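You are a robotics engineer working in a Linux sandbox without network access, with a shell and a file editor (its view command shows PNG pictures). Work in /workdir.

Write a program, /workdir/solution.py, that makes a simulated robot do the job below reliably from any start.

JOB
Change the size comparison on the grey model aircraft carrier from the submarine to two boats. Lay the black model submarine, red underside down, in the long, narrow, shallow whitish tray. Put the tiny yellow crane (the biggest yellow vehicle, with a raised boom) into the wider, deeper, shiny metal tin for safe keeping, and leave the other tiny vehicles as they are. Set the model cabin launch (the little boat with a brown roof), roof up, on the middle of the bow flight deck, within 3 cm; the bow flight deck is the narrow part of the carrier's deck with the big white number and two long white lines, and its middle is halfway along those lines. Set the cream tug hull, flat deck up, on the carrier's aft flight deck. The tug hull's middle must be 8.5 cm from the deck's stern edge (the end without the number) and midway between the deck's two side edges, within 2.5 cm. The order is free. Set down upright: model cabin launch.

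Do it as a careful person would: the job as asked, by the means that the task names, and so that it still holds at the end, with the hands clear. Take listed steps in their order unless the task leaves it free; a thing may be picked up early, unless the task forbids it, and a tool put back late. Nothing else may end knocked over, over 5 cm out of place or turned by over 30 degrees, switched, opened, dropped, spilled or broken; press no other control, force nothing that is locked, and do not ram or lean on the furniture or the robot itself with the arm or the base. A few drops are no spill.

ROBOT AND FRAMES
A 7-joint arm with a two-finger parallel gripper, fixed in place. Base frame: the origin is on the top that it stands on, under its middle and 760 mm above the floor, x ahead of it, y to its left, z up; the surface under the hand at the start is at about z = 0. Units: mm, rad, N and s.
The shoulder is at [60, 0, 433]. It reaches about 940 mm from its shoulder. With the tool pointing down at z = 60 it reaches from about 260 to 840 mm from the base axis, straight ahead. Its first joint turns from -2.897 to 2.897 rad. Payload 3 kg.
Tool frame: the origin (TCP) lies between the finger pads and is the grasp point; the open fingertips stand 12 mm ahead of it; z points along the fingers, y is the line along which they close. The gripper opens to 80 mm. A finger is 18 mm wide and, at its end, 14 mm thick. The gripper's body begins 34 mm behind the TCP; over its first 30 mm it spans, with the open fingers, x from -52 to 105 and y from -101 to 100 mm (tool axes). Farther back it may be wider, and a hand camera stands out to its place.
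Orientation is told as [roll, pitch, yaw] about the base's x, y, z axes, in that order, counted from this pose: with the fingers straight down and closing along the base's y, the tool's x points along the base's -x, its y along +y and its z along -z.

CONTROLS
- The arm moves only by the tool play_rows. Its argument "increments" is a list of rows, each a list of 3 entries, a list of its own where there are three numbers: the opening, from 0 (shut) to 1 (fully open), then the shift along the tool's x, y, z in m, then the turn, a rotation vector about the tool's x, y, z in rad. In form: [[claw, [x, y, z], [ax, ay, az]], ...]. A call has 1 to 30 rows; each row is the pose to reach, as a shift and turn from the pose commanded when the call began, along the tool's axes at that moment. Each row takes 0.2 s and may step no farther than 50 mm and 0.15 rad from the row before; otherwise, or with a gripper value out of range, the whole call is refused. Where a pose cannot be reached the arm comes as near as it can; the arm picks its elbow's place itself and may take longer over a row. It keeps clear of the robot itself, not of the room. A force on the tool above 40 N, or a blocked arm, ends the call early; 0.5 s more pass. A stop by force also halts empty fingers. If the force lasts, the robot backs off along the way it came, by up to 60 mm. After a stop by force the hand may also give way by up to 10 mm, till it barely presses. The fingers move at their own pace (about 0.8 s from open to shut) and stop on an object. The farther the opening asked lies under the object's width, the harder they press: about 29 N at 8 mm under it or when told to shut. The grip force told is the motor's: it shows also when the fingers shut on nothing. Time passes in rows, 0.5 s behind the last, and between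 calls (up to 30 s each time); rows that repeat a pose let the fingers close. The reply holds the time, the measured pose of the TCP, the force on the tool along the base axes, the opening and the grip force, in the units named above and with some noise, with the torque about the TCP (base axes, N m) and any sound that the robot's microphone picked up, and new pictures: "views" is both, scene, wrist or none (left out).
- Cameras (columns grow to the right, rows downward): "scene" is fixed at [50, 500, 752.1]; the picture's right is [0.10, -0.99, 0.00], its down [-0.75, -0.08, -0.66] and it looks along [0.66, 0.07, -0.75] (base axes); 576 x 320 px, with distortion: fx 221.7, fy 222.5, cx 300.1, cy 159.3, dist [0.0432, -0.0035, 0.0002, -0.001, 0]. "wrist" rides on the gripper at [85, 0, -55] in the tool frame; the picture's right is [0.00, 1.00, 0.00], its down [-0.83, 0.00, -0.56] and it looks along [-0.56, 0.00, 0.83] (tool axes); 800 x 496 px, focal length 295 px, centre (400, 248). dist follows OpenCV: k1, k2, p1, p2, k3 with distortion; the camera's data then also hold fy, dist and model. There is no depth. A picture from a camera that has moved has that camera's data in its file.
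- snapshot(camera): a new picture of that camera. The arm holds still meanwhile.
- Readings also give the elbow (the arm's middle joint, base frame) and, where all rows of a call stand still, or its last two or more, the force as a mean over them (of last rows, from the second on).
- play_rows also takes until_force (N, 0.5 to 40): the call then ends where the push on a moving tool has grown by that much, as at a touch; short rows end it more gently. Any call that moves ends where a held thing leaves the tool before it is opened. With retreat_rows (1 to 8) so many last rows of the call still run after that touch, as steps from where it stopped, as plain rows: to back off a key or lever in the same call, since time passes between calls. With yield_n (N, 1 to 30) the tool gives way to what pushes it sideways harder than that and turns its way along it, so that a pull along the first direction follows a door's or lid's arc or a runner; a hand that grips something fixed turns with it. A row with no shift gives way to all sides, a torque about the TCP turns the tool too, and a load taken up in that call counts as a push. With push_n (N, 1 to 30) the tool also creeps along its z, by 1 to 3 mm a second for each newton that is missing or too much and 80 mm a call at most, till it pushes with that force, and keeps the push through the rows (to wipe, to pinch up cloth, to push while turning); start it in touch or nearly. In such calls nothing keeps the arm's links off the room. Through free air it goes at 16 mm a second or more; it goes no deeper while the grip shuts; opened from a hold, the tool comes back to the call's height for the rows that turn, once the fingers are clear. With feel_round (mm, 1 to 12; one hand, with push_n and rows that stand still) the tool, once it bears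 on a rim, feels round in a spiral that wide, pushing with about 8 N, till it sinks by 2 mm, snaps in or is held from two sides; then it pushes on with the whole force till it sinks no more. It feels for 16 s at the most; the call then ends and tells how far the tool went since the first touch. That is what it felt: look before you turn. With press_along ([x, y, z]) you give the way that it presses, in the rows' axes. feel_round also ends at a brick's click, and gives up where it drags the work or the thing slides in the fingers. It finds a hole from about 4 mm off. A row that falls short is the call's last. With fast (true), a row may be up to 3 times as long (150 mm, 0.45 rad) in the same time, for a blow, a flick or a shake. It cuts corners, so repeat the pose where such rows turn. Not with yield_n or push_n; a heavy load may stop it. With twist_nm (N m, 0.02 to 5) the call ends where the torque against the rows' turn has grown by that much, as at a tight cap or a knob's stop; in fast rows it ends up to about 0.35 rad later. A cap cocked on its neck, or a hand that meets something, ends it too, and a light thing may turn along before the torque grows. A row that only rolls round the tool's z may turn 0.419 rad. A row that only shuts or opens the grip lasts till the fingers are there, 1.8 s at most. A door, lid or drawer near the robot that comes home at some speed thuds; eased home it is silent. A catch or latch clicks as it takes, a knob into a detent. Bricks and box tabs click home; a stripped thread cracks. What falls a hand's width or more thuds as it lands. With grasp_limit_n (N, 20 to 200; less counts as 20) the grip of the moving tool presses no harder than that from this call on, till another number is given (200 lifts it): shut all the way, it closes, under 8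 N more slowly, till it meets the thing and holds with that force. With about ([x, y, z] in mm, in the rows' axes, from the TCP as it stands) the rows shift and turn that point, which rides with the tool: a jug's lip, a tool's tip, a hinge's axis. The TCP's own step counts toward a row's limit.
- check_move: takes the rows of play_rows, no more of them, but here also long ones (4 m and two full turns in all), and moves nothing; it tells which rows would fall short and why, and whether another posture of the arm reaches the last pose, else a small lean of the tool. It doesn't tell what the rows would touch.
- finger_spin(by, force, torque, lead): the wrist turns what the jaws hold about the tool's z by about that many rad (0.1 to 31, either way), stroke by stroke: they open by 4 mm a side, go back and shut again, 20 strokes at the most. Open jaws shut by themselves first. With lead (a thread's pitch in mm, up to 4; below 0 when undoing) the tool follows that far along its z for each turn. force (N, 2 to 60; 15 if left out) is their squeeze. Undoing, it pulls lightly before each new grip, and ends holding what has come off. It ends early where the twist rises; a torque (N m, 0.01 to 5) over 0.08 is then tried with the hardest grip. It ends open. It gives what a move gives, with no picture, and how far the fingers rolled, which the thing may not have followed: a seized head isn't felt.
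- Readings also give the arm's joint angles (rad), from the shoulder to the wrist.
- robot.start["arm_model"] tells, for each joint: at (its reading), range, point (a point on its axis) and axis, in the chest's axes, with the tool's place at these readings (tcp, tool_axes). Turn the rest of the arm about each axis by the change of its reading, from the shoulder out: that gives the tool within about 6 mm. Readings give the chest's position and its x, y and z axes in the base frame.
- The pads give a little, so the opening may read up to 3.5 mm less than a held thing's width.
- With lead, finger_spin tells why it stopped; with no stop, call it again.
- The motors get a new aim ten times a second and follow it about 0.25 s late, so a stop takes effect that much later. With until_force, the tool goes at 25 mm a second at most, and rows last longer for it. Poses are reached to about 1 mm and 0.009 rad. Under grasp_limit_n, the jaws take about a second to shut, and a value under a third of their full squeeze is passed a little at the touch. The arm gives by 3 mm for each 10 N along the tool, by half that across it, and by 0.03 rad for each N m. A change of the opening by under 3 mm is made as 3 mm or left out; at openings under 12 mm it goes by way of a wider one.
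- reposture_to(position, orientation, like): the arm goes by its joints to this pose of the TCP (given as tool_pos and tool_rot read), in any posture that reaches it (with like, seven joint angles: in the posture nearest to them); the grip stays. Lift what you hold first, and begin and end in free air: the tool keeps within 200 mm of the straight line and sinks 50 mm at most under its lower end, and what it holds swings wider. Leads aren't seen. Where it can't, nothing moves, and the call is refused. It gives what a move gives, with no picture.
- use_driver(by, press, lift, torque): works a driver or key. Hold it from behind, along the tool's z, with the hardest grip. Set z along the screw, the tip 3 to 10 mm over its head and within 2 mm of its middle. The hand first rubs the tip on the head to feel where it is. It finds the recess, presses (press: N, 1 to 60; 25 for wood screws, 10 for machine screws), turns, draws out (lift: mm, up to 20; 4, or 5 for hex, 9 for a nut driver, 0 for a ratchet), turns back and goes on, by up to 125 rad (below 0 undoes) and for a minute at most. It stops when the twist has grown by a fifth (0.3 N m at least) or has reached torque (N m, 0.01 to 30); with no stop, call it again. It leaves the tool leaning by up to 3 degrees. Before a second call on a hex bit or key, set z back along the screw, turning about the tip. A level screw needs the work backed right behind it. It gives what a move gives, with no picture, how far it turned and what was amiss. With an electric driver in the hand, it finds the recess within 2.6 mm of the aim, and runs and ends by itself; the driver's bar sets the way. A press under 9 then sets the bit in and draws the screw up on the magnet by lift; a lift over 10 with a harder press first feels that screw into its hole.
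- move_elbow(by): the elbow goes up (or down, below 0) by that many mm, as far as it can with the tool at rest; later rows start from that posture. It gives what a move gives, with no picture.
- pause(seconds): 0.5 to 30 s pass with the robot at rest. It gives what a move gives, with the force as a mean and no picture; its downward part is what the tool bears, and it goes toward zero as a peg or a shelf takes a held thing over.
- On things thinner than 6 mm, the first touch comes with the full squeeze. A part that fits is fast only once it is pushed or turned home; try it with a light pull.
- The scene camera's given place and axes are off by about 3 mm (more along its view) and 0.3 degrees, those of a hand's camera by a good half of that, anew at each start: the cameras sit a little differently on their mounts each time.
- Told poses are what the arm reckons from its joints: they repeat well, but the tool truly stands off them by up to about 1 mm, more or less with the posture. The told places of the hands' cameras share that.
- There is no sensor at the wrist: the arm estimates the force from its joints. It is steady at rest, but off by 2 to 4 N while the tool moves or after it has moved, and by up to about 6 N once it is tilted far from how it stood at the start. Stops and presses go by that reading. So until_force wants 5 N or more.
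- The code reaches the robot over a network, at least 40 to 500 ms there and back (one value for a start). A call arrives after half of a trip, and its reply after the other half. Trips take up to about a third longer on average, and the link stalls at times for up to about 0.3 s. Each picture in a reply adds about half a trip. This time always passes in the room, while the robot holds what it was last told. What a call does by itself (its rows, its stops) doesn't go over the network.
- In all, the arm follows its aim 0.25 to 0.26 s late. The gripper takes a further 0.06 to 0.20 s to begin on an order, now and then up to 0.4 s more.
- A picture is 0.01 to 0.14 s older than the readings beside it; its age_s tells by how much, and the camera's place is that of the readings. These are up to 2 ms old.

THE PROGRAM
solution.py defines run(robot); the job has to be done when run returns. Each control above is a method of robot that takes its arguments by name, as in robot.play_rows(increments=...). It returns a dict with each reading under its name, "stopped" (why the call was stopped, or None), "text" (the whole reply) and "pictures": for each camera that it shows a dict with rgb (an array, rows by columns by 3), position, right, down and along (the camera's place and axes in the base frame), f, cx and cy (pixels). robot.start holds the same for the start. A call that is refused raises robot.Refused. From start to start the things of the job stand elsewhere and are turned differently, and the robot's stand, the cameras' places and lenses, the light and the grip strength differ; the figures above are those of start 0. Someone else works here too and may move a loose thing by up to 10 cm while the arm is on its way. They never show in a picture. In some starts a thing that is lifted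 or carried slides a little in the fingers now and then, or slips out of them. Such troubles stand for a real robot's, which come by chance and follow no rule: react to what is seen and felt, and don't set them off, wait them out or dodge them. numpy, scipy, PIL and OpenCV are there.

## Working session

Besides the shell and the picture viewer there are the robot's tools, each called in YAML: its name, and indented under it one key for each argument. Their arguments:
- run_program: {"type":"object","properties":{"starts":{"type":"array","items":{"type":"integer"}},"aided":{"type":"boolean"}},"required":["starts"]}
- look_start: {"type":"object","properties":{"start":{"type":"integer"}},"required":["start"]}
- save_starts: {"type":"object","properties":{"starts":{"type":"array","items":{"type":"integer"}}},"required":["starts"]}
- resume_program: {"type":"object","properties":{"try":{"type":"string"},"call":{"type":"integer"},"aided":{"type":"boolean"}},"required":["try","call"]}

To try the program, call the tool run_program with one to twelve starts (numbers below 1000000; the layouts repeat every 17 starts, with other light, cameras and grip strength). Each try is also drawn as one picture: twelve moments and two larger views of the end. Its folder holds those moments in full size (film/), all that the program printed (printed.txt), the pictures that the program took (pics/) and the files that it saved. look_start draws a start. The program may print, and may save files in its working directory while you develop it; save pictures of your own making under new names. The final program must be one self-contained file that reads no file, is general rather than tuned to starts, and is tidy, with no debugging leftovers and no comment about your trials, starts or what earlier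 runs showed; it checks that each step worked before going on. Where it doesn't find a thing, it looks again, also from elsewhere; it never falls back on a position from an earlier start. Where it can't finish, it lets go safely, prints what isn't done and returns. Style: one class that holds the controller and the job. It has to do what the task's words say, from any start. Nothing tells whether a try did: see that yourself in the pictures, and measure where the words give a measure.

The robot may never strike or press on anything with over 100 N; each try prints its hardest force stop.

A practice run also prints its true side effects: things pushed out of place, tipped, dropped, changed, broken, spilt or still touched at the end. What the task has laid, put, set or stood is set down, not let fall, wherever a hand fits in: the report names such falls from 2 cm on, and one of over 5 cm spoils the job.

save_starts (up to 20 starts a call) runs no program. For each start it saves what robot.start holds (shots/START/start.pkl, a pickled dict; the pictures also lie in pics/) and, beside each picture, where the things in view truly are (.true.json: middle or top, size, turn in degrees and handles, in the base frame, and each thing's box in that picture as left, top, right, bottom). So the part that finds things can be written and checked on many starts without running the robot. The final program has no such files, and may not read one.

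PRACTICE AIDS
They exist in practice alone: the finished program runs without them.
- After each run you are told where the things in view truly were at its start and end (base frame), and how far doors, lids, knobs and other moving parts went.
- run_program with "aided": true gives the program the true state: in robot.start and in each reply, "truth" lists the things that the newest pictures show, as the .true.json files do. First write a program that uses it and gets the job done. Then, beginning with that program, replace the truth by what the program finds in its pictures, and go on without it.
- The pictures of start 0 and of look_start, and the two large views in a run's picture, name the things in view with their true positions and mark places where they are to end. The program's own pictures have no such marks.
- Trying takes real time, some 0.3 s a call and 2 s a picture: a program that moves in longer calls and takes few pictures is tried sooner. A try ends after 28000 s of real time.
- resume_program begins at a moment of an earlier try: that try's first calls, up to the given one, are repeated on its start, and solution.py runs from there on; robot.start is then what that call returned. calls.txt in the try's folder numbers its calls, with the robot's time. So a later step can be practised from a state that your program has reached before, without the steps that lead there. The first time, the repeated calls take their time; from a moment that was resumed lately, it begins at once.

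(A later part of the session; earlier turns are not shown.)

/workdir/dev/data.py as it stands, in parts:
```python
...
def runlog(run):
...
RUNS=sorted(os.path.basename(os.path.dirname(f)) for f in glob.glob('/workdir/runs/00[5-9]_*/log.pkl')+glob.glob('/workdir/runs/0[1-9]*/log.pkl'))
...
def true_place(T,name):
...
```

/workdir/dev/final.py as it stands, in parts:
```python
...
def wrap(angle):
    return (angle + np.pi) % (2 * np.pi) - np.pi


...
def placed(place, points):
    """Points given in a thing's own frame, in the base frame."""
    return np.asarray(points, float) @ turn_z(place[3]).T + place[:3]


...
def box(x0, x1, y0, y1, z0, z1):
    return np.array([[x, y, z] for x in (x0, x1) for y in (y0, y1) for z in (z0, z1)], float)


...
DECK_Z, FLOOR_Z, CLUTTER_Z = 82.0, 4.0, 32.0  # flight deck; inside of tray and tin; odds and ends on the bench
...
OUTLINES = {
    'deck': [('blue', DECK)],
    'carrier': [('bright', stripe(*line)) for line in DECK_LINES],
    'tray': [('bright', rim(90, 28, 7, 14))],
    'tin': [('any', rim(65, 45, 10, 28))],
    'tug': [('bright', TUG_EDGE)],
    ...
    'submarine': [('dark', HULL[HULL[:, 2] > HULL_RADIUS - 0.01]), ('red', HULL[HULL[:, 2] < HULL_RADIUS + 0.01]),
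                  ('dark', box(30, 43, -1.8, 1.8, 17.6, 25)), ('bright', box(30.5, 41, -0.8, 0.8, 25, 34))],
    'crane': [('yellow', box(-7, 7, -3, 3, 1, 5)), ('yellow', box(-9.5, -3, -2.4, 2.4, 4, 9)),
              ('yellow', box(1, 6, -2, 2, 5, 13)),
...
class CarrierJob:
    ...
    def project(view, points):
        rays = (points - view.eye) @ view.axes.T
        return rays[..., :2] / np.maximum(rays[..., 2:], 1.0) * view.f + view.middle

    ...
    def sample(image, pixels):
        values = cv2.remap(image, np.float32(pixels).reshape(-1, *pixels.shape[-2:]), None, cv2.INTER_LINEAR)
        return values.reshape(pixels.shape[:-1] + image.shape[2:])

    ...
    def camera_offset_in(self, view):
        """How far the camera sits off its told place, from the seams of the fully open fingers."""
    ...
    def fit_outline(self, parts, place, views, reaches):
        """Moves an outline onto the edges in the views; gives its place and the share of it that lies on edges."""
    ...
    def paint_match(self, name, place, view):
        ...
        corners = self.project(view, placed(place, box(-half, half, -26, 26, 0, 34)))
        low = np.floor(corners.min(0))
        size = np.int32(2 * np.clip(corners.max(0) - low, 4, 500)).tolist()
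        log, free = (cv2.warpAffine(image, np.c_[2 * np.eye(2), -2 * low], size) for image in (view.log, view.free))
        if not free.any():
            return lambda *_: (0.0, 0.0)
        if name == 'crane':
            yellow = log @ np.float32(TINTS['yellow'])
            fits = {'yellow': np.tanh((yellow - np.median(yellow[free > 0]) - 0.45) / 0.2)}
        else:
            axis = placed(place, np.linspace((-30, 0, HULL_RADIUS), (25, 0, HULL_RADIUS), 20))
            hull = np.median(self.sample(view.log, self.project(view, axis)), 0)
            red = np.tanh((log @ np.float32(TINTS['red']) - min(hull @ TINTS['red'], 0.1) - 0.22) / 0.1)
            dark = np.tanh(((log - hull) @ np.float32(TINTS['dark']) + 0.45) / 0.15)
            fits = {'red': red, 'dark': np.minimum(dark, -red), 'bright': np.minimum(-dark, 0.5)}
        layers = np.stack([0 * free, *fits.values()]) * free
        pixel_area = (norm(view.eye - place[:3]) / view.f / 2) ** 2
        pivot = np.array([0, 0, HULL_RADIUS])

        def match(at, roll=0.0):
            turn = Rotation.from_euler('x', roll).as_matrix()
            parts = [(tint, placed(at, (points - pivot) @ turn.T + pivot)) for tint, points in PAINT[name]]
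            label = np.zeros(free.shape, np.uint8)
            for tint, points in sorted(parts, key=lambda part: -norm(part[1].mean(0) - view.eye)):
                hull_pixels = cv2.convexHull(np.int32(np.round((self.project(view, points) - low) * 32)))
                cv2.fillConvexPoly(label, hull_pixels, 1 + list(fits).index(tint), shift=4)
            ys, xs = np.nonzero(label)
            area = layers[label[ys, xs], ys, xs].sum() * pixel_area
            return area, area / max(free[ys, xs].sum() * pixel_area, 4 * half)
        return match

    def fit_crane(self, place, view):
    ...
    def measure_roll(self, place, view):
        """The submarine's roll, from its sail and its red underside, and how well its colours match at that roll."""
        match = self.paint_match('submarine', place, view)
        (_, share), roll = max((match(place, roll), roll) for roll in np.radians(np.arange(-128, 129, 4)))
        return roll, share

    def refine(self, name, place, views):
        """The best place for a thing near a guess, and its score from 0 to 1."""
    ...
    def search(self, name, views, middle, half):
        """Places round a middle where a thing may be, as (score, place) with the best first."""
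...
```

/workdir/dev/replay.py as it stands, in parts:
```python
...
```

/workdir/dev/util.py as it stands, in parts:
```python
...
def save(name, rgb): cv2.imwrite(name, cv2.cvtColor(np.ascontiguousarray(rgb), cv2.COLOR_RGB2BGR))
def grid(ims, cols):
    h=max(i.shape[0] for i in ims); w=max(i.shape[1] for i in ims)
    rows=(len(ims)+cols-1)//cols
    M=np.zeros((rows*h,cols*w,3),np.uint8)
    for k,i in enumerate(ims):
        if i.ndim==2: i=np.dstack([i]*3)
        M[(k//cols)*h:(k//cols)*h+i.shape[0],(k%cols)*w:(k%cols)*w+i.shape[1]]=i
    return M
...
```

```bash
                peaks = sorted(self.outline_peaks(name, views, low, high, z), key=lambda peak: -peak[0])
                peaks = [(score, place, views) for score, place in peaks]
            peaks = [peak for peak in peaks if 150 < norm(peak[1][:2] - self.centre) < 900]
            if name in TARGETS:
                peaks = [(score, np.r_[place[:2], self.support(place), place[3]], where) for score, place, where in peaks
                         if abs(self.support(place) - z) <= FLOOR_Z]
            rough += peaks[:{'crane': 30, 'carrier': 2}.get(name, 4)]
        found = []
        for first_score, guess, where in rough:
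            fits = [self.refine(name, variant, where) for variant in self.variants(name, guess, where)]
            place, score = max(fits, key=lambda fit: fit[1])
            found.append((score if name in ('crane', 'carrier') else (score + first_score) / 2, place))
        return sorted(found, key=lambda match: -match[0])

    # ------------------------------------------------------------------------------------------ finding things

    def view_pose(self, point, distance, heading, pitch):
        axes = attitude([0, 0, 0, 0, pitch, heading])
        return self.pose(point[:3] - axes @ (CAMERA_AT + distance * CAMERA_AXES[2]), 0, pitch, heading)

    def go_and_look(self, pose):
        if not self.load:
            self.opening = 80.0
        self.travel(pose)
        if not self.load and self.state['gripper_width'] < 79:
            self.set_opening(80.0)
        return self.snapshot()

    def look_at(self, point, distance, from_elsewhere=False):
        """A view of a point from as straight above as the arm allows."""
        relief, now, options = self.relief(15, ground=CLUTTER_Z), self.here(), []
        for turn in np.radians([-45, 0, 45, 90, 135, 180]):
            for pitch in (CAMERA_PLUMB, 0.4, 0.2, 0, -0.2):
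                pose = self.view_pose(point, distance, self.azimuth(point) + turn, pitch)
                pose[2] += max(25 - self.clearance(relief, pose, np.vstack([HAND, self.fingers(80)])), 0)
                swing = abs(pose[5] - now[5])
                options.append((self.strain(pose) + 40 * (CAMERA_PLUMB - pitch) + 4 * swing
                                + 60 * (from_elsewhere and swing < 0.7), pose))
        cost, pose = min(options, key=lambda option: option[0])
        if cost == np.inf:
            pose = self.view_pose(self.drawn_in(np.r_[point[:3], 0, 0, 0], 0), 400, self.azimuth(point), 0.2)
        return self.go_and_look(pose)

    def look_round(self, azimuths, turn):
        """Takes views of the whole bench from high above."""
        self.overview = []
        for azimuth in np.radians(azimuths):
            below = np.r_[self.centre + 540 * np.array([np.cos(azimuth), np.sin(azimuth)]), 0]
            self.overview.append(self.go_and_look(self.view_pose(below, 470, azimuth + turn, CAMERA_PLUMB)))

    def search_overview(self, name):
        return [place for _, place in self.search(name, self.overview, np.array([480.0, 0]), np.array([400, 850]))]

    def search_deck(self, name):
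        return [place for _, place in self.search(name, [self.view], self.places['carrier'], 280)]

    def guesses(self, name):
        """Places to look at for a thing, and whether from a new side: where it was, on the deck, then anywhere."""
        if name in self.places:
            yield self.places[name], False
            yield self.places[name], True
        if self.load:
            return
        if name in TARGETS:
            self.locate('carrier')
            yield from ((place, False) for place in self.search_deck(name)[:1])
        yield from ((place, False) for place in self.search_overview(name)[:2])
        self.look_round((100, 65, 30, -5, -40), np.pi / 4)
        yield from ((place, True) for place in self.search_overview(name)[:3])

    def locate(self, name):
        """Finds a thing and measures its place in a view that has it near the middle."""
        sight = SIGHTS[name]
        for guess, from_elsewhere in self.guesses(name):
            for again in (False, True):
                view = self.look_at(guess, sight.distance, from_elsewhere and not again)
                score, place = (self.search(name, [view], guess, 130) + [(0, guess)])[0]
                centred, guess = norm(place[:3] - guess[:3]) < 40, place
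                if centred and score >= sight.found:
                    self.note(name, place)
                    return
                if centred or score < sight.seen:
                    break
        raise LookupError(f'the {name} is nowhere to be seen')

    def note(self, name, place):
        """Keeps a thing's place, with what else the last view tells about handling it."""
        if name in TARGETS and name in self.places and norm(place[:3] - self.places[name][:3]) > 15:
            self.blocked_grips.clear()
        self.places[name] = place
        if name == 'submarine':
            self.submarine_roll = self.measure_roll(place, self.view)[0]
        if name == 'crane' and place[2] == DECK_Z:
            carrier = self.places['carrier']
            self.vehicles = [np.r_[spot[:3], carrier[3]]
                             for spot in self.yellow_spots(self.view, place[:2] - 200, place[:2] + 200, DECK_Z)
                             if self.support(spot) == DECK_Z and norm(spot[:2] - place[:2]) > 9
                             and norm(DECK_PATCHES - within(carrier, spot)[:2], axis=1).min() > 9]

    def track(self, name):
        """Measures a thing's place anew in the last view; tells whether it is still about where it was."""
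        place, score = self.refine(name, self.places[name], [self.view])
        there = score >= SIGHTS[name].seen and norm(place[:2] - self.places[name][:2]) < 10
        if there and name != 'carrier':  # a part of the carrier tells its place less well than the whole
            self.places[name] = place
        return there

    def survey(self):
        """Measures the camera's mount and finds all things roughly."""
        self.look_round((-15, 15, 45, 75), np.pi / 2)
        self.camera_offset = np.median([self.camera_offset_in(view) for view in self.overview], 0)
        for name in ('carrier', 'tray', 'tin', 'tug', 'launch'):
            for place in self.search_overview(name)[:1]:
                self.places[name] = place
        self.locate('carrier')
        for name in ('submarine', 'crane'):
            for place in self.search_deck(name)[:1]:
                self.note(name, place)

    # ------------------------------------------------------------------------------------------ plans

    def grasp_pose(self, place, grip, flip, pitch):
        pose = self.pose(placed(place, [grip.along, 0, 0]), 0, pitch, place[3] + grip.turn + flip)
        return pose + UP * (grip.tip + FINGERTIP * np.cos(pitch) + 9 * abs(np.sin(pitch)) - (1 if pitch else 0))

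    def carried(self, pose, place, goal):
        """The tool's pose once a thing that it took at one place stands at another."""
        return self.pose(placed(goal, within(place, pose)), pose[3], pose[4], pose[5] + goal[3] - place[3])

    @staticmethod
    def as_load(name, place, grasp):
        points = placed(place, skin([solid[:4] + (0, solid[4]) for solid in SOLIDS[name]], 6))
        return SimpleNamespace(name=name, place=place, grasp=grasp, points=(points - grasp[:3]) @ attitude(grasp))

    def bare_spots(self, name):
        """Plain places on the bench, between the known things, where a thing can be put down for a new grip."""
        known = np.vstack([placed(place, box(*SOLIDS[thing][0][:4], 0, 0)) for thing, place in self.places.items()])
        bench, relief = cv2.convexHull(np.float32(known[:, :2])), self.relief(10, [name])
        x0, x1, y0, y1, _ = SOLIDS[name][0]
        area, spots = skin([(x0 - 12, x1 + 12, y0 - 28, y1 + 28, 0, 0)], 3), []
        for azimuth in np.radians(np.arange(-60, 100, 3)):
            for radius in range(360, 601, 30):
                spot = np.r_[self.centre + radius * np.array([np.cos(azimuth), np.sin(azimuth)]), 0, azimuth]
                points = placed(spot, area)
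                if cv2.pointPolygonTest(bench, spot[:2].tolist(), False) < 0 or self.heights(relief, points).any():
                    continue
                for view in self.overview:
                    pixels = self.project(view, points)
                    if self.sample(view.free, pixels).all():
                        colours = self.sample(view.log, pixels)
                        unevenness = np.percentile(np.abs(colours - np.median(colours, 0)), 99.5)
                        spots.append((spot, 100 * unevenness + 0.02 * norm(spot[:2] - self.places[name][:2])))
        return sorted(spots, key=lambda spot: spot[1])[:4]

    def goals(self, name, target):
        """Places where a thing may end at its target, each with a cost."""
        if target == 'bench':
            return [(spot + [0, 0, 0, flip], cost) for spot, cost in self.bare_spots(name) for flip in (0, np.pi)]
        base = self.places[target]
        if target != 'carrier':
            turns = (0, np.pi) if target == 'tray' else np.arange(8) * np.pi / 4
            return [(np.r_[base[:2], FLOOR_Z, base[3] + turn], 2 * abs(np.sin(turn))) for turn in turns]
        turns = np.radians([0, -20, 20, -40, 40, -60, 60] if name == 'launch' else [0])
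        return [(np.r_[placed(base, DECK_GOALS[name] - [back, 0, 0]), base[3] + flip + turn], 1.2 * back + 9 * abs(turn))
                for flip in (0, np.pi) for turn in turns for back in ((0, 6) if name == 'launch' else (0,))]

    def crowding(self, reliefs, pose, opening):
        """A cost that grows as the hand comes near other things; infinite where it would touch them."""
        for_hand, for_fingers, roomy = reliefs
        fingers = self.fingers(opening)
        room = self.clearance(for_hand, pose, HAND)
        if room < 4 or self.clearance(for_fingers, pose, fingers) < -1.5:
            return np.inf
        lowest = pose[2] + (HAND @ attitude(pose)[2]).min()
        return max(15 - room, 0) + 0.7 * max(CLUTTER_Z - lowest, 0) + 10 * (self.clearance(roomy, pose, fingers) < -1.5)

    def plan(self, name, target, dearest):
        """The easiest way to take a thing and set it down at a target, as (grip, flip, pitch, goal), or None."""
        place, skipped = self.places[name], [name] if target == 'carrier' else [name, target]
        reliefs = np.maximum(self.relief(4, [name]), self.relief(0)), self.relief(1, skipped), self.relief(4, skipped)
        base = skin([SOLIDS[name][0][:4] + (0, 0)], 4)
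        goals = [(goal, cost) for goal, cost in self.goals(name, target)
                 if self.heights(reliefs[1], placed(goal, base)).max() <= goal[2]]
        takes = sorted((grip.cost + 20 * abs(pitch), grip, flip, pitch) for grip in GRIPS[name]
                       for flip in (0, np.pi) for pitch in PITCHES if (name, grip) not in self.blocked_grips)
        options = []
        for cost, grip, flip, pitch in takes:
            bound = options[7][0] if len(options) > 7 else dearest
            if cost > bound:
                break
            grasp = self.grasp_pose(place, grip, flip, pitch)
            cost += self.crowding(reliefs, grasp, grip.opening)
            if cost < bound:
                cost += self.strain(grasp) + 0.3 * self.strain(grasp + 80 * UP)
            ends = []
            for goal, extra in goals if cost < bound else []:
                end = self.carried(grasp, place, goal)
                total = cost + extra + self.crowding(reliefs, end, WIDTHS[name][1] + 5) + abs(end[5] - grasp[5])
                if total < bound:
                    ends.append((total + self.strain(end), grasp, end, (grip, flip, pitch, goal)))
            options += [end for end in sorted(ends, key=lambda end: end[0])[:2] if end[0] < bound]
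            options.sort(key=lambda option: option[0])
        for _, grasp, end, choice in options[:8]:
            there = self.paced(self.route(self.here(), grasp + 80 * UP, None), 60)
            across = self.paced(self.route(grasp, end, self.as_load(name, place, grasp)), 60)
            if self.in_reach(there[::4] + [grasp + 80 * UP, grasp] + across[::3] + [end]):
                return choice
        return None

    # ------------------------------------------------------------------------------------------ handling

    def pick(self, name, grip, flip, pitch):
        """Comes down on a thing in stages, measuring it anew at each, and takes it."""
        self.opening = grip.opening
        self.travel(self.grasp_pose(self.places[name], grip, flip, pitch) + 80 * UP)
        for height, step in ((32, 5), (0, 4), (None, None)):
            self.snapshot()
            if not self.track(name):
                raise RuntimeError('it is no longer where it was')
            if step and not self.shift(self.grasp_pose(self.places[name], grip, flip, pitch) + height * UP, step, until_force=7):
                self.blocked_grips.add((name, grip))
                raise RuntimeError('something is in the way of the hand')
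        self.set_opening(0.0, grasp_limit_n=24)
        if not WIDTHS[name][0] < self.state['gripper_width'] < WIDTHS[name][1]:
            self.blocked_grips.add((name, grip))
            self.set_opening(grip.opening)
            raise RuntimeError('the fingers did not get hold of it')
        grasp, place = self.here(), self.places[name]
        if name != 'crane':  # the fingers have drawn it to their middle and into line
            across = attitude(grasp)[:, 1]
            place = np.r_[place[:3] + across * ((grasp[:3] - place[:3]) @ across), grasp[5] - flip - grip.turn]
        self.load = self.as_load(name, place, grasp)
        if not self.shift(grasp + 35 * UP, 10):
            raise RuntimeError('it does not lift freely')

    def bring_over(self, target, goal):
        """Carries the load over its goal and makes sure of the target there; gives the goal as then measured."""
        for _ in range(3):
            self.travel(self.carried(self.load.grasp, self.load.place, goal) + 50 * UP)
            if target == 'bench':
                return goal
            before = self.places[target]
            self.snapshot()
            seen = self.track(target)
            if not seen:
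                self.locate(target)
            now = self.places[target]
            if target != 'carrier':  # tray and tin look the same from both ends
                now[3] = before[3] + wrap(2 * (now[3] - before[3])) / 2
            goal = np.r_[placed(now, within(before, goal)), goal[3] + now[3] - before[3]]
            if seen or norm(now[:2] - before[:2]) < 3:
                self.travel(self.carried(self.load.grasp, self.load.place, goal) + 50 * UP)
                return goal
        raise RuntimeError(f'the {target} does not stay in one place')

    def set_down(self, goal):
        """Lowers the load until it stands, which is earlier if it has slid down in the fingers, and lets go."""
        end = self.carried(self.load.grasp, self.load.place, goal) + 0.3 * UP
        self.shift(end + 22 * UP, 8)
        for _ in range(2):
            if self.shift(end, 1.6, until_force=6) or self.here()[2] - end[2] < 8:
                break
        if self.here()[2] - end[2] > 14:
            raise RuntimeError('something is in the way under it')
        self.places[self.load.name] = goal
        self.release()

    def release(self):
        name, self.load = self.load.name, None
        width = self.state['gripper_width']
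        if name == 'submarine':  # the tray leaves the fingers no room to open until they are above its rim
            self.set_opening(width + 2.2)
            self.shift(self.here() + 8 * UP, 4)
        self.set_opening(width + 12)
        self.rise(60)

    def transfer(self, name):
        """Moves a thing to its target or, where no one grip serves both ends, to a bare spot on the bench."""
        ways = [(TARGETS[name], 55), ('bench', 110), (TARGETS[name], 250), ('bench', 250)]
        if name == 'submarine' and abs(self.submarine_roll) > np.radians(55):
            ways = ways[1::2]
        for target, dearest in ways:
            choice = self.plan(name, target, dearest)
            if choice:
                self.pick(name, *choice[:3])
                self.set_down(self.bring_over(target, choice[3]))
                return
        self.blocked_grips.clear()
        raise RuntimeError('the hand finds no room to take it and set it down')

    def roll_upright(self):
        """Rolls the submarine onto its keel, with the shut fingertips on its back."""
        place = self.places['submarine']
        stroke = 2 * HULL_RADIUS * self.submarine_roll * np.r_[turn_z(place[3])[:, 1], 0, 0, 0]
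        back = placed(place, [-10, 0, 2 * HULL_RADIUS + FINGERTIP])
        start = min((self.pose(back, 0, 0, place[3] + flip) for flip in (0, np.pi)), key=self.strain) - stroke / 4
        self.opening = 0.0
        self.travel(start + 50 * UP)
        self.shift(start + 8 * UP, 5, until_force=7)
        if self.shift(start - 4 * UP, 1, until_force=5) or self.here()[2] > start[2] + 6:
            raise RuntimeError('the fingertips did not meet its back')
        touch = self.here() - 0.8 * UP
        self.play([touch, touch] + self.paced([touch, touch + stroke], 2) + [touch + stroke] * 2)
        self.shift(self.here() + 6 * UP, 2)
        self.rise(50)

    def let_go(self):
        """Puts a load back where it came from, or else down where it is, and takes the hand up and away."""
        if self.load:
            try:
                self.set_down(self.bring_over('bench', self.load.place))
            except (RuntimeError, self.robot.Refused):
                if self.load:
                    now, name = self.here(), self.load.name
                    self.places[name] = np.r_[now[:2], np.nan_to_num(self.support(now)), self.places[name][3]]
                    self.shift(now - UP * (now[2] - FINGERTIP), 4, until_force=6)
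                if self.load:
                    self.release()
        if self.clearance(self.relief(5), self.here(), self.fingers(self.opening)) < 40:
            self.rise(60)

    # ------------------------------------------------------------------------------------------ the job

    def at_goal(self, name):
        target = TARGETS[name]
        if target not in self.places:
            return False
        off = within(self.places[target], self.places[name])
        if target == 'carrier':
            return norm(off - DECK_GOALS[name]) < 17
        if target == 'tin':
            return self.covers('tin', self.places[name])
        skew = abs(np.sin(self.places[name][3] - self.places[target][3]))
        return abs(off[0]) < 15 and abs(off[1]) + 60 * skew < 19

    def settle(self, name):
        """Works on one thing until a fresh look shows it as it is to end; tells whether it came to that."""
        target = TARGETS[name]
        for attempts_left in reversed(range(9)):
            try:
                self.locate(name)
                if not (self.at_goal(name) and self.track(target)):
                    self.locate(target)
                there = self.at_goal(name)
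                roll = abs(self.submarine_roll) if name == 'submarine' else 0
                askew = roll > np.radians(12 if there else 55) and self.places[name][2] < DECK_Z
                if there and not askew:
                    return True
                if attempts_left:
                    self.roll_upright() if askew else self.transfer(name)
            except (RuntimeError, LookupError, self.robot.Refused) as trouble:
                print(f'{name}: {trouble}')
                self.let_go()
                if isinstance(trouble, LookupError):
                    break
        return False

    def run(self):
        undone = list(TARGETS)
        try:
            self.survey()
            for name in TARGETS:
                self.settle(name)
            undone = [name for name in TARGETS if not self.settle(name)]
        except (RuntimeError, LookupError, self.robot.Refused) as trouble:
            print(f'Cannot go on: {trouble}')
            self.let_go()
        for name in undone:
            print(f'Not done: the {name} is not in its place at the {TARGETS[name]}.')
        if not undone:
            print('Done: submarine in the tray, crane in the tin, launch on the bow deck, tug hull on the aft deck.')


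def run(robot):
    CarrierJob(robot).run()
E
cat > wrap.py <<'E'


# ======================= development wrapper =======================
import pickle as _pk, time as _tm, sys as _sys, traceback as _tb
_NAMES = {'submarine': 'model submarine', 'crane': 'tiny crash crane', 'launch': 'model cabin launch', 'tug': 'tug hull', 'tray': 'weighing tray', 'tin': 'offcut tin'}
class _Spy:
    def __init__(s, robot):
        s.r = robot; s.start = robot.start; s.Refused = robot.Refused; s.truth = {}; s.job = None; s.log = []; s.clock = 0; s.npic = 0
        s.take(robot.start)
    def say(s, *a): print('%6.1f' % s.clock, *a, file=open('say.txt', 'a'))
    def take(s, rep):
        s.clock = rep.get('clock', s.clock)
        for t in rep.get('truth') or []:
            if 'size' not in t: continue
            key = t['name'] + ('/top' if 'top' in t else ''); old = s.truth.get(key)
            if old and s.job and s.job.load is None and 'sprue' not in key and 'tractor' not in key and np.abs(np.subtract(t.get('centre', t.get('top')), old.get('centre', old.get('top')))).max() > 3:
                s.say('   TRUTH moved', key, old.get('centre', old.get('top')), old['yaw'], '->', t.get('centre', t.get('top')), t['yaw'], t.get('tilt'))
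            s.truth[key] = t
    def __getattr__(s, k):
        f = getattr(s.r, k)
        def g(**kw):
            rep = f(**kw); s.take(rep)
            if rep.get('stopped'): s.say('   STOP', rep['stopped'][:70], rep['tool_pos'], rep['ft_force'], rep['gripper_width'], rep.get('sound'))
            elif rep.get('sound'): s.say('   SOUND', rep['sound'])
            if k == 'check_move' and 'every row is in reach' not in rep['text']: s.say('   check', rep['text'][:150].replace('\n', ';'))
            if k == 'reposture_to': s.say('   REPOSTURE', kw)
            if k == 'snapshot':
                j = s.job; fr = _sys._getframe(2); tag = []
                while fr and len(tag) < 12:
                    n = fr.f_code.co_name
                    if n in ('locate', 'pick', 'look_round', 'bring_over'): tag.append(n + ':' + str(fr.f_locals.get('target', fr.f_locals.get('name', ''))) + (':%s' % fr.f_locals.get('height') if n == 'pick' else '')); break
                    fr = fr.f_back
                s.npic += 1
                s.log.append({'tag': tag[0] if tag else '', 'pic': {a: b for a, b in rep['pictures']['wrist'].items() if a != 'rgb'}, 'state': {a: b for a, b in j.state.items() if a not in ('pictures', 'truth')},
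                              'truth': dict(s.truth), 'load': j.load and vars(j.load), 'places': {a: b.copy() for a, b in j.places.items()}, 'offset': j.camera_offset})
                _pk.dump(s.log, open('log.pkl', 'wb'))
            return rep
        return g
    def err(s, name, p):
        try:
            if name == 'carrier':
                t = s.truth['aft flight deck/top']; yaw = np.radians(t['yaw'] + 180); tp = np.r_[placed(np.r_[t['top'], yaw], [189, 2, 0]), yaw]
            elif name == 'tray':
                t = s.truth['weighing tray/top']; tp = np.r_[t['top'][:2], 0, np.radians(t['yaw'])]
            else:
                t = s.truth[_NAMES[name]]; tp = np.r_[t['centre'][:2], t['foot_top_z'][0], np.radians(t['yaw'] + {'submarine': 180, 'tug': 180, 'crane': 207}.get(name, 0))]
        except KeyError: return ''
        return 'err %s %d° tilt %s' % (within(tp, p).round(1), np.degrees(wrap(p[3] - tp[3])), t.get('tilt'))
class _Dev(CarrierJob):
    def search(s, name, views, middle, half):
        t0 = _tm.process_time(); r = super().search(name, views, middle, half)
        s.robot.say('search#%d' % s.robot.npic, name, len(views), *(['%.2f' % r[0][0], r[0][1].round(2), s.robot.err(name, r[0][1])] if r else ['none']),
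                    'rival', ['%.2f' % a for a, p in r[1:] if norm(p[:2] - r[0][1][:2]) > 15][:2], 'cpu %.1f' % (_tm.process_time() - t0))
        return r
    def track(s, name):
        p, sc = s.refine(name, s.places[name], [s.view]); d = norm(p[:2] - s.places[name][:2]); r = super().track(name)
        s.robot.say('track#%d' % s.robot.npic, name, r, '%.2f' % sc, 'd %.1f' % d, s.robot.err(name, p)); return r
    def note(s, name, place):
        super().note(name, place)
        if name == 'submarine': s.robot.say('   roll %d' % np.degrees(s.submarine_roll))
        if name == 'crane' and place[2] > 50: s.robot.say('   vehicles', [within(s.places['carrier'], v)[:2].round().tolist() for v in s.vehicles], 'crane', within(s.places['carrier'], place).round())
    def plan(s, name, target, dearest):
        t0 = _tm.process_time(); r = super().plan(name, target, dearest)
        s.robot.say('plan', name, target, dearest, r and (np.round(r[0], 1), round(r[1]), round(np.degrees(r[2])), r[3].round(1)), 'cpu %.1f' % (_tm.process_time() - t0)); return r
    def release(s):
        s.robot.say('release', s.here().round(1), 'w', s.state['gripper_width'], 'F', s.state['ft_force']); super().release()
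    def roll_upright(s):
        s.robot.say('ROLL_UPRIGHT'); super().roll_upright()
    def unwind(s, pose):
        s.robot.say('UNWIND', pose.round(2), s.state['text'].replace('\n', ';')[:500]); super().unwind(pose)
    def let_go(s):
        s.robot.say('LET_GO', repr(_sys.exc_info()[1]), s.load and s.load.name); super().let_go()
def run(robot):
    np.set_printoptions(suppress=True, linewidth=200)
    spy = _Spy(robot); spy.job = _Dev(spy); spy.job.run()
E
cat > mk.sh <<'E'
#!/bin/sh
cd /workdir/dev; if [ "$1" = pure ]; then cp final.py ../solution.py; else cat final.py wrap.py $1 > ../solution.py; fi
python -c "import ast;ast.parse(open('/workdir/solution.py').read())"
E
chmod +x mk.sh; ./mk.sh; wc final.py
cat > replay.py <<'E'
import pickle, numpy as np, importlib, sys
from types import SimpleNamespace
from data import *
import final as F
np.set_printoptions(suppress=True, linewidth=200, precision=2)
class Mock:
    Refused=KeyError
    def __init__(s, n=0): s.start = pickle.load(open(f'/workdir/shots/{n%17}/start.pkl','rb'))
    def check_move(s, increments): return {'text':'every row is in reach'}
    def snapshot(s, camera): return {'pictures':{'wrist':s.pic}}
def job(n=0): return F.CarrierJob(Mock(n))
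def view(j,e):
    j.robot.pic=pic(e); j.state=e['state']; j.load=SimpleNamespace(**e['load']) if e.get('load') else None
    if 'offset' in e: j.camera_offset=e['offset']
    if 'places' in e: j.places={k:v.copy() for k,v in e['places'].items()}
    v=j.snapshot(); v.rgb=j.robot.pic['rgb']; return v
E
cat > r1.py <<'E'
from replay import *
import time
for run in ['007_start21','006_start15']:
    L=runlog(run); j=job(); V=[view(j,e) for e in L[:3]]; j.camera_offset=np.median([j.camera_offset_in(v) for v in V],0); print(j.camera_offset); j.overview=V
    for name in ('carrier','tray','tin','tug','launch'):
        t0=time.time(); r=j.search(name,V,np.array([480.,0]),np.array([400,850])); j.places[name]=r[0][1]; print(name,[round(a,2) for a,_ in r],r[0][1],true_place(L[3]['truth'],name),round(time.time()-t0,1))
    v=view(j,L[3])
    for name in ('carrier','submarine','crane'):
        t0=time.time(); r=j.search(name,[v],j.places['carrier'],280); j.note(name,r[0][1]); print(name,[round(a,2) for a,_ in r],r[0][1],true_place(L[3]['truth'],name),round(time.time()-t0,1))
    print([F.within(j.places['carrier'],v) for v in j.vehicles],j.submarine_roll)
    for name in F.TARGETS:
        for tg in (F.TARGETS[name],'bench'):
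            t0=time.time(); print(name,tg,j.plan(name,tg,100),round(time.time()-t0,1))
    for turn,az in ((np.pi/2,(-15,15,45,75)),(np.pi/4,(100,65,30,-5,-40))):
        print([j.strain(j.view_pose(np.r_[j.centre+540*np.array([np.cos(a),np.sin(a)]),0],470,a+turn,F.CAMERA_PLUMB)) for a in np.radians(az)])
E
python r1.py
```

```text
 1003  6852 56170 final.py
[ 0.12 -0.67  1.41]
carrier [np.float64(0.83), np.float64(0.26)] [637.91 403.55  82.     1.57] [636.   404.    82.     1.57] 1.1
tray [np.float64(0.62), np.float64(0.54), np.float64(0.41), np.float64(0.3)] [301.77 199.28   0.     0.96] [301.   200.     0.    -2.18] 3.1
tin [np.float64(0.8), np.float64(0.61), np.float64(0.44), np.float64(0.43)] [222.68 393.38   0.     1.68] [223.   393.     0.     1.69] 2.0
tug [np.float64(0.84), np.float64(0.65), np.float64(0.59), np.float64(0.53), np.float64(0.48), np.float64(0.44), np.float64(0.44), np.float64(0.39)] [370.48 591.42   0.     1.65] [369.   591.     0.     1.66] 2.6
launch [np.float64(0.83), np.float64(0.46), np.float64(0.46), np.float64(0.46), np.float64(0.42), np.float64(0.4), np.float64(0.39), np.float64(0.32)] [390.47 451.19   0.     1.58] [389.   447.     0.    -1.57] 1.4
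carrier [np.float64(0.9), np.float64(0.13)] [636.64 402.48  82.     1.57] [636.   404.    82.     1.57] 0.6
submarine [np.float64(0.79), np.float64(0.78), np.float64(0.6), np.float64(0.59), np.float64(0.55), np.float64(0.55), np.float64(0.53), np.float64(0.49)] [619.76 212.14  82.     7.91] [619.   215.    82.     1.62] 2.2
crane [np.float64(0.91), np.float64(0.26), np.float64(-0.05), np.float64(-0.1), np.float64(-0.21), np.float64(-0.23), np.float64(-0.59), np.float64(-0.59)] [623.91 386.47  82.     1.94] [623.   388.    82.     2.04] 0.5
[array([34.12, -2.89,  0.  ]), array([40.14, 13.96,  0.  ]), array([68.05,  9.42,  0.  ])] -0.06981317007977318
submarine tray (Grip(along=6, turn=0, tip=4.5, opening=34, cost=0), 0, np.float64(0.0), array([301.77, 199.28,   4.  ,   0.96])) 0.1
submarine bench (Grip(along=6, turn=0, tip=4.5, opening=34, cost=0), 0, np.float64(0.0), array([477.9,  44. ,   0. ,   0.1])) 0.5
crane tin (Grip(along=-1, turn=np.float64(0.0), tip=2.5, opening=np.float64(23.0), cost=np.float64(0.0)), 3.141592653589793, np.float64(0.0), array([222.68, 393.38,   4.  ,   4.82])) 0.1
crane bench (Grip(along=-1, turn=np.float64(0.0), tip=2.5, opening=np.float64(23.0), cost=np.float64(0.0)), 3.141592653589793, np.float64(0.0), array([448.53, 282.24,   0.  ,   3.77])) 0.2
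launch carrier (Grip(along=0, turn=0, tip=2.5, opening=36, cost=0), 0, np.float64(0.4363323129985824), array([652.61, 575.49,  82.  ,   4.01])) 2.2
launch bench (Grip(along=0, turn=0, tip=2.5, opening=36, cost=0), 0, np.float64(0.0), array([362.27, 373.13,   0.  ,   0.89])) 0.2
tug carrier None 0.4
tug bench (Grip(along=0, turn=0, tip=2.5, opening=54, cost=0), 0, np.float64(0.0), array([ 83.75, 449.48,   0.  ,   1.52])) 0.4
[np.float64(0.0), np.float64(0.0), np.float64(0.0), np.float64(0.0)]
[np.float64(0.0), np.float64(0.0), np.float64(0.0), np.float64(0.0), np.float64(0.0)]
[ 1.85  1.38 -3.74]
carrier [np.float64(0.76), np.float64(0.27)] [633.   403.96  82.     1.57] [636.   404.    82.     1.57] 1.1
tray [np.float64(0.8), np.float64(0.69), np.float64(0.47), np.float64(0.39)] [271.93 223.33   0.     1.65] [272.   226.     0.     1.64] 3.3
tin [np.float64(0.72), np.float64(0.44), np.float64(0.43), np.float64(0.39)] [306.68 443.33   0.     3.03] [306.   446.     0.     3.04] 2.2
tug [np.float64(0.62), np.float64(0.57), np.float64(0.57), np.float64(0.56), np.float64(0.51), np.float64(0.46), np.float64(0.45), np.float64(0.41)] [259.34 593.18   0.     1.76] [377.   697.     0.     1.66] 2.9
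launch [np.float64(0.76), np.float64(0.5), np.float64(0.49), np.float64(0.44), np.float64(0.42), np.float64(0.41), np.float64(0.41), np.float64(0.4)] [215.87 328.52   0.     1.56] [215.   326.     0.    -1.57] 1.5
carrier [np.float64(0.9), np.float64(0.18)] [636.5  403.45  82.     1.57] [636.   404.    82.     1.57] 0.6
submarine [np.float64(0.77), np.float64(0.77), np.float64(0.75), np.float64(0.73), np.float64(0.66), np.float64(0.66), np.float64(0.62), np.float64(0.56)] [308.39 220.72   0.     7.93] [619.   215.    82.     1.62] 2.5
crane [np.float64(0.87), np.float64(0.25), np.float64(-0.05), np.float64(-0.11), np.float64(-0.15), np.float64(-0.28), np.float64(-0.69)] [624.06 386.84  82.     5.09] [623.   388.    82.     2.04] 0.5
[array([34.33, -2.88,  0.  ]), array([40.73, 13.9 ,  0.  ]), array([68.05,  9.68,  0.  ])] 1.117010721276371
submarine tray (Grip(along=6, turn=0, tip=4.5, opening=34, cost=0), 0, np.float64(0.0), array([271.93, 223.33,   4.  ,   1.65])) 0.4
submarine bench None 0.1
crane tin (Grip(along=-1, turn=np.float64(0.0), tip=2.5, opening=np.float64(23.0), cost=np.float64(0.0)), 0, np.float64(0.0), array([306.68, 443.33,   4.  ,   6.17])) 0.1
crane bench (Grip(along=-1, turn=np.float64(0.0), tip=2.5, opening=np.float64(23.0), cost=np.float64(0.0)), 0, np.float64(0.0), array([448.53, 282.24,   0.  ,   0.63])) 0.3
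launch carrier (Grip(along=0, turn=0, tip=2.5, opening=36, cost=0), 0, np.float64(0.4363323129985824), array([652.44, 576.46,  82.  ,   4.01])) 2.4
launch bench (Grip(along=0, turn=0, tip=2.5, opening=36, cost=0), 0, np.float64(0.0), array([394.62, 301.21,   0.  ,   0.73])) 0.3
tug carrier (Grip(along=0, turn=0, tip=2.5, opening=54, cost=0), 0, np.float64(0.0), array([637.56, 212.45,  82.  ,   1.57])) 0.1
tug bench (Grip(along=0, turn=0, tip=2.5, opening=54, cost=0), 0, np.float64(0.0), array([416.91, 321.28,   0.  ,   0.73])) 0.4
[np.float64(0.0), np.float64(0.0), np.float64(0.0), np.float64(0.0)]
[np.float64(0.0), np.float64(0.0), np.float64(0.0), np.float64(0.0), np.float64(0.0)]
```

```bash
cd /workdir/dev && python - <<'E'
s=open('final.py').read()
old=s[s.index("            ys, xs = np.nonzero(label)\n"):s.index("        return match\n")]
new='''            ys, xs = np.nonzero(label)
            net, seen = (np.bincount(label[ys, xs], values, 3)[1:] * pixel_area
                         for values in (layers[label[ys, xs], ys, xs], free[ys, xs]))
            return net.sum(), np.mean(net[:len(least)] / np.maximum(seen[:len(least)], least))
'''
s=s.replace(old,new)
s=s.replace("""            fits = {'yellow': np.tanh((yellow - np.median(yellow[free > 0]) - 0.45) / 0.2)}
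""","""            fits, least = {'yellow': np.tanh((yellow - np.median(yellow[free > 0]) - 0.45) / 0.2)}, [80]
""")
s=s.replace("""            fits = {'red': red, 'dark': np.minimum(dark, -red), 'bright': np.minimum(-dark, 0.5)}
""","""            fits, least = {'red': red, 'dark': np.minimum(dark, -red), 'bright': np.minimum(-dark, 0.5)}, [20, 300]
""")
s=s.replace("""        return [place for _, place in self.search(name, [self.view], self.places['carrier'], 280)]""",
"""        return [place for _, place in self.search(name, [self.view], self.places['carrier'], 280) if place[2] == DECK_Z]""")
open('final.py','w').write(s)
E
cat > r2.py <<'E'
from replay import *
for run in RUNS[4:]:
    L=runlog(run); j=job(); V=[view(j,e) for e in L[:3]]; j.camera_offset=np.median([j.camera_offset_in(v) for v in V],0); j.overview=V
    j.places['carrier']=true_place(L[3]['truth'],'carrier'); print(run[9:],end=': ')
    v=view(j,L[3]); t=true_place(L[3]['truth'],'submarine')
    r=j.search('submarine',[v],j.places['carrier'],280)
    print('%.2f e%.1f %d / %.2f'%(r[0][0],np.linalg.norm((r[0][1]-t)[:3]),np.degrees(F.wrap(r[0][1][3]-t[3])),max([a for a,p in r if np.linalg.norm((p-t)[:3])>15]+[0])),end=' | ')
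    for tag in ('hover_submarine','near_submarine','closed_submarine','after_submarine'):
        e=[e for e in L if e['tag']==tag][-1]; v=view(j,e); t=true_place(e['truth'],'submarine'); t[2]=82 if t[2]>40 else 4
        p,sc=j.fit_outline(F.OUTLINES['submarine'],t,[v],(6,4,3,2,2)); ro,sh=j.measure_roll(p,v)
        neg=max(j.refine('submarine',np.r_[F.placed(t,[d,0,0]),t[3]],[v])[1] for d in (-60,-30,30,60))
        print('%s %.2f %.2f n%.2f'%(tag[0],sc,sh,neg),end=' | ')
    print()
E
python r2.py
```

```text
0: 0.67 e277.7 0 / 0.67 | h 0.64 0.64 n0.32 | n 0.61 0.60 n0.31 | c 0.13 0.32 n0.24 | a 0.72 0.12 n0.35 | 
1: 0.60 e324.8 174 / 0.60 | h 0.67 0.42 n0.34 | n 0.59 0.39 n0.29 | c 0.41 0.30 n0.20 | a 0.71 0.41 n0.39 | 
14: 0.51 e298.6 148 / 0.51 | h 0.65 0.42 n0.35 | n 0.55 0.42 n0.29 | c 0.42 0.39 n0.18 | a 0.70 0.43 n0.31 | 
15: 0.63 e2.0 0 / 0.56 | h 0.25 0.20 n0.22 | Traceback (most recent call last):
  File "/workdir/dev/r2.py", line 9, in <module>
    e=[e for e in L if e['tag']==tag][-1]; v=view(j,e); t=true_place(e['truth'],'submarine'); t[2]=82 if t[2]>40 else 4
      ~~~~~~~~~~~~~~~~~~~~~~~~~~~~~~~^^^^
IndexError: list index out of range
```

```bash
cd /workdir/dev && cat > r3.py <<'E'
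from replay import *; from util import *
ims=[]
for run in RUNS[4:24:3]:
    L=runlog(run); j=job(); V=[view(j,e) for e in L[:3]]; j.camera_offset=np.median([j.camera_offset_in(v) for v in V],0)
    for tag in ('look_carrier','after_submarine'):
        es=[e for e in L if e['tag']==tag]
        if not es: continue
        e=es[-1]; v=view(j,e); t=true_place(e['truth'],'submarine'); t[2]=82 if t[2]>40 else 4
        p,sc=j.fit_outline(F.OUTLINES['submarine'],t,[v],(6,4,3,2,2))
        xs,ys=np.meshgrid(np.arange(-90,90,.25),np.arange(30,-30,-.25)); P=F.placed(p,np.stack([xs,ys,0*xs+8.8],-1))
        ims.append(j.sample(v.rgb,j.project(v,P)))
save('/tmp/a.png',grid(ims,2))
E
python r3.py
```

```text
(no output)
```

View /tmp/a.png

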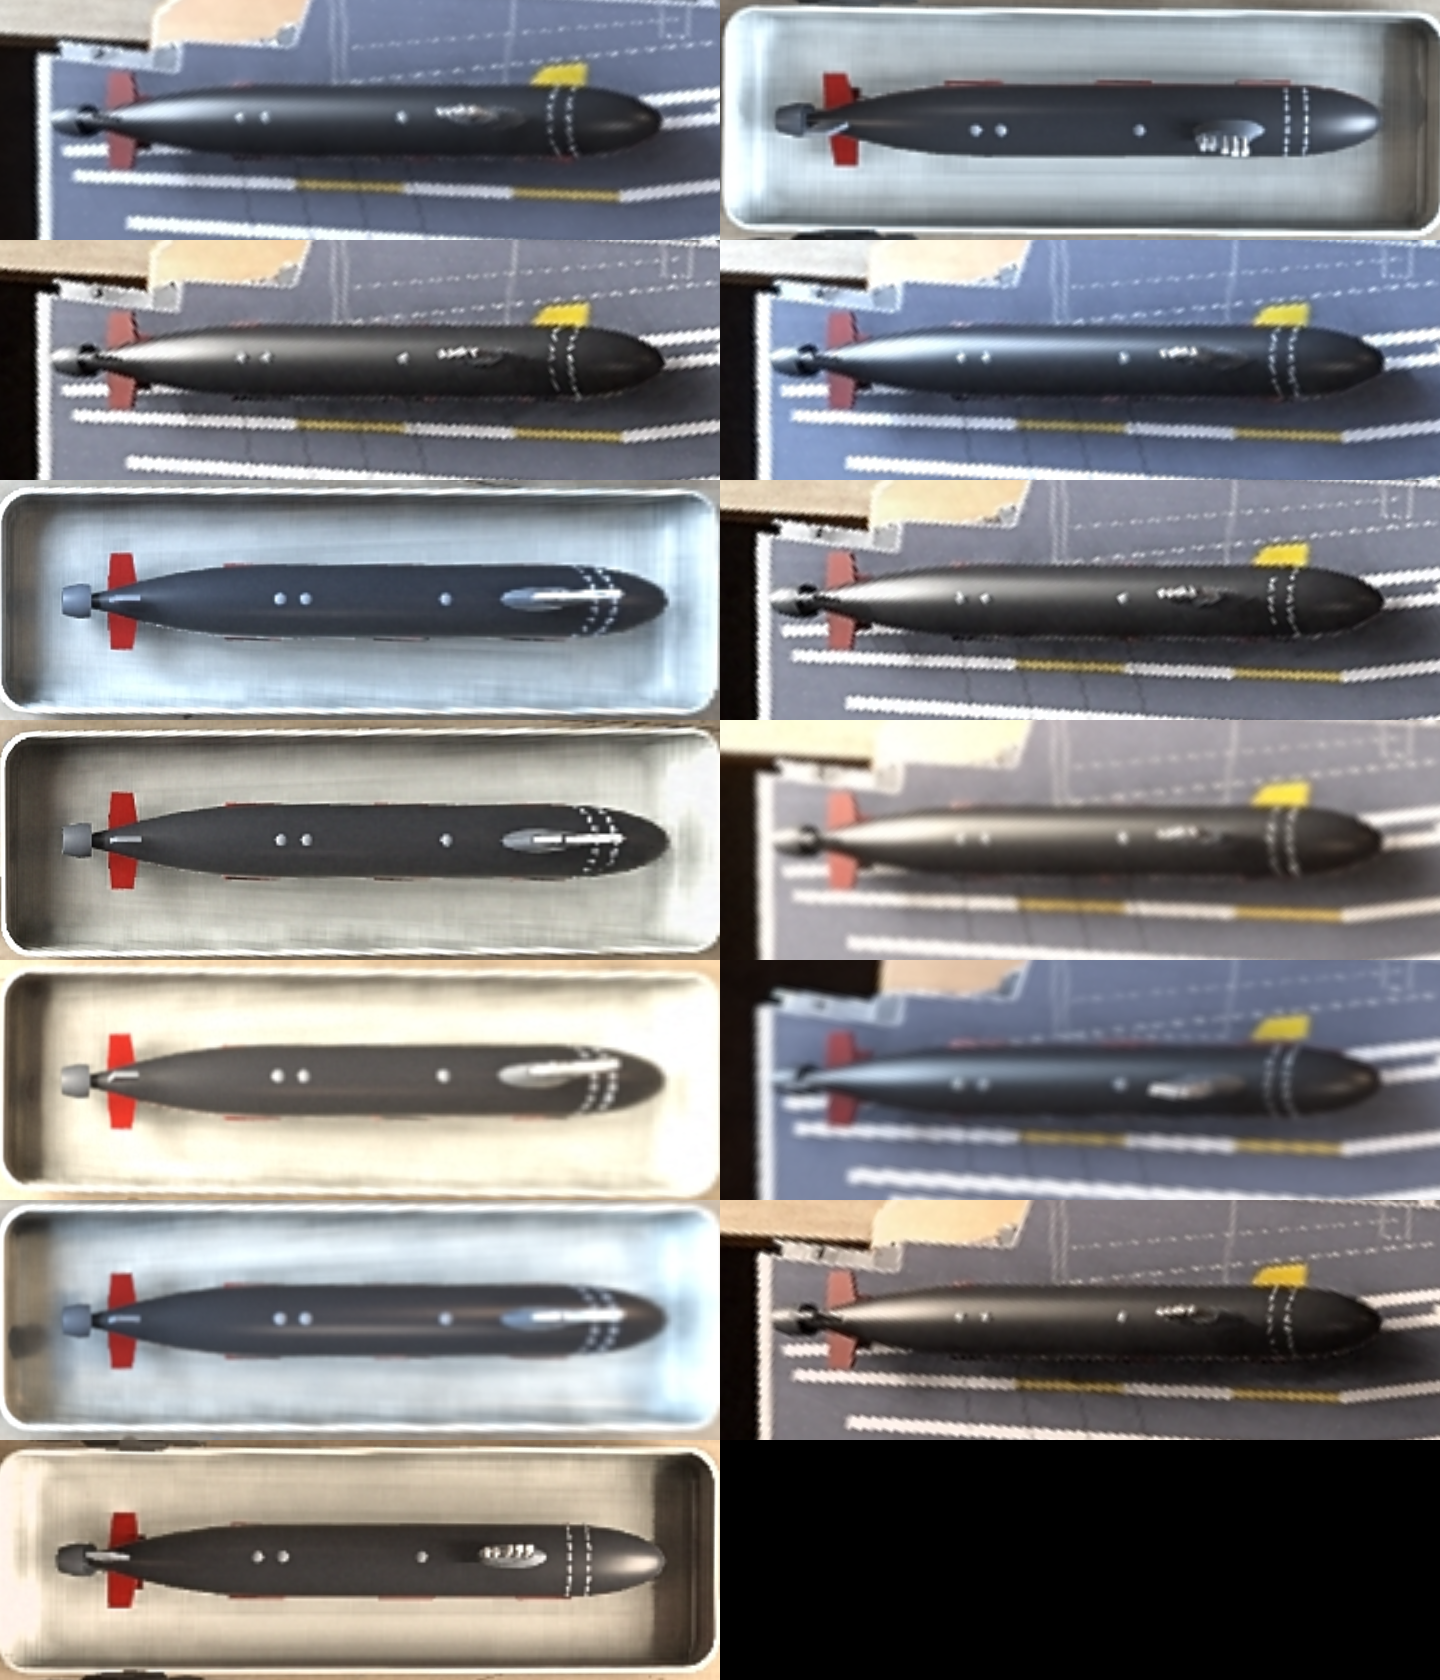

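```bash
cd /workdir/dev && python - <<'E'
s=open('final.py').read()
s=s.replace("""                  ('dark', box(30, 43, -1.8, 1.8, 17.6, 25)), ('bright', box(30.5, 41, -0.8, 0.8, 25, 34))],
""","""                  ('red', box(-62, -57, 4, 11, 8.3, 9.3)), ('red', box(-62, -57, -11, -4, 8.3, 9.3)),
                  ('dark', box(30, 43, -1.8, 1.8, 17.6, 25)), ('bright', box(30.5, 41, -0.8, 0.8, 25, 34))],
""")
open('final.py','w').write(s)
s=open('r2.py').read()
s=s.replace("        e=[e for e in L if e['tag']==tag][-1];","        if not [e for e in L if e['tag']==tag]: continue\n        e=[e for e in L if e['tag']==tag][-1];")
s=s.replace("print('%s %.2f %.2f n%.2f'%(tag[0],sc,sh,neg),end=' | ')","print('%s %d %d n%d r%d/%d'%(tag[0],sc*100,sh*100,neg*100,np.degrees(ro),e['truth']['model submarine']['tilt']),end=' | ')")
open('r2.py','w').write(s)
E
python r2.py
```

```text
0: 0.79 e1.2 0 / 0.55 | h 63 76 n21 r20/19 | n 60 68 n29 r20/19 | c 13 32 n24 r4/31 | a 72 70 n13 r16/15 | 
1: 0.59 e167.0 179 / 0.59 | h 66 91 n29 r0/0 | n 58 89 n20 r-4/0 | c 41 85 n10 r-4/0 | a 70 92 n38 r0/4 | 
14: 0.50 e12.7 -2 / 0.48 | h 64 92 n23 r0/0 | n 55 92 n17 r-8/0 | c 42 89 n10 r0/0 | a 69 91 n29 r4/9 | 
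15: 0.76 e2.0 0 / 0.56 | h 25 4 n6 r-4/45 | 
2: 0.79 e0.7 0 / 0.49 | h 67 94 n31 r0/0 | n 57 92 n11 r-4/0 | c 47 89 n12 r0/0 | a 70 94 n32 r0/0 | 
3: 0.74 e2.1 0 / 0.60 | h 65 93 n26 r0/0 | n 60 92 n10 r-4/0 | c 43 88 n10 r-4/4 | a 69 93 n28 r0/2 | 
5: 0.52 e12.7 -1 / 0.51 | h 68 91 n25 r-4/0 | n 59 92 n11 r-4/0 | c 46 86 n11 r0/1 | a 73 92 n29 r8/4 | 
8: 0.51 e12.6 -1 / 0.49 | h 65 92 n21 r0/0 | n 58 93 n10 r-4/0 | c 44 89 n12 r0/0 | a 71 91 n22 r0/2 | 
14: 0.51 e5.7 -2 / 0.48 | h 64 92 n24 r-4/0 | n 58 92 n20 r0/0 | c 42 89 n10 r0/0 | a 71 92 n30 r0/4 | 
15: 0.76 e2.0 0 / 0.56 | h 68 92 n27 r0/0 | n 58 92 n11 r-4/0 | c 45 88 n13 r0/0 | a 70 94 n31 r-4/2 | 
18: 0.51 e13.3 -2 / 0.51 | h 64 91 n23 r-4/0 | n 56 91 n19 r0/0 | c 43 87 n11 r0/0 | a 71 91 n29 r-4/3 | 
21: 0.79 e2.8 0 / 0.44 | h 67 94 n31 r0/0 | n 58 92 n19 r-4/0 | c 44 89 n12 r-4/1 | a 71 93 n33 r4/3 | 
23: 0.52 e290.8 -3 / 0.52 | h 65 91 n27 r-4/0 | n 58 91 n19 r-4/0 | c 41 87 n12 r0/0 | a 71 91 n33 r-4/8 | 
24: 0.44 e260.3 177 / 0.44 | h 67 91 n21 r0/0 | n 58 91 n12 r-4/0 | c 42 86 n12 r0/0 | a 72 92 n31 r-4/4 | 
26: 0.74 e0.4 0 / 0.46 | h 68 94 n27 r0/0 | n 55 92 n34 r-8/0 | c 45 90 n10 r0/0 | a 70 95 n11 r0/5 | 
27: 0.79 e1.5 0 / 0.57 | h 68 94 n25 r0/0 | n 57 92 n19 r-4/0 | c 44 90 n12 r0/0 | a 71 93 n28 r0/3 | 
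28: 0.71 e1.5 0 / 0.45 | h 64 94 n26 r0/0 | n 55 91 n20 r-4/0 | c 34 62 n11 r4/3 | a 71 93 n29 r0/2 | 
29: 0.71 e1.8 0 / 0.43 | h 65 93 n26 r0/0 | n 57 92 n18 r-4/0 | c 42 89 n14 r0/1 | a 73 92 n34 r0/0 | 
30: 0.51 e14.1 -1 / 0.48 | h 69 91 n15 r0/1 | n 66 89 n45 r0/1 | c 52 8 n43 r-8/7 | a 71 89 n11 r-4/6 | 
33: 0.47 e233.6 4 / 0.47 | h 68 90 n19 r-4/0 | n 59 90 n15 r-4/0 | c 44 86 n11 r0/0 | a 72 92 n29 r0/3 | 
```

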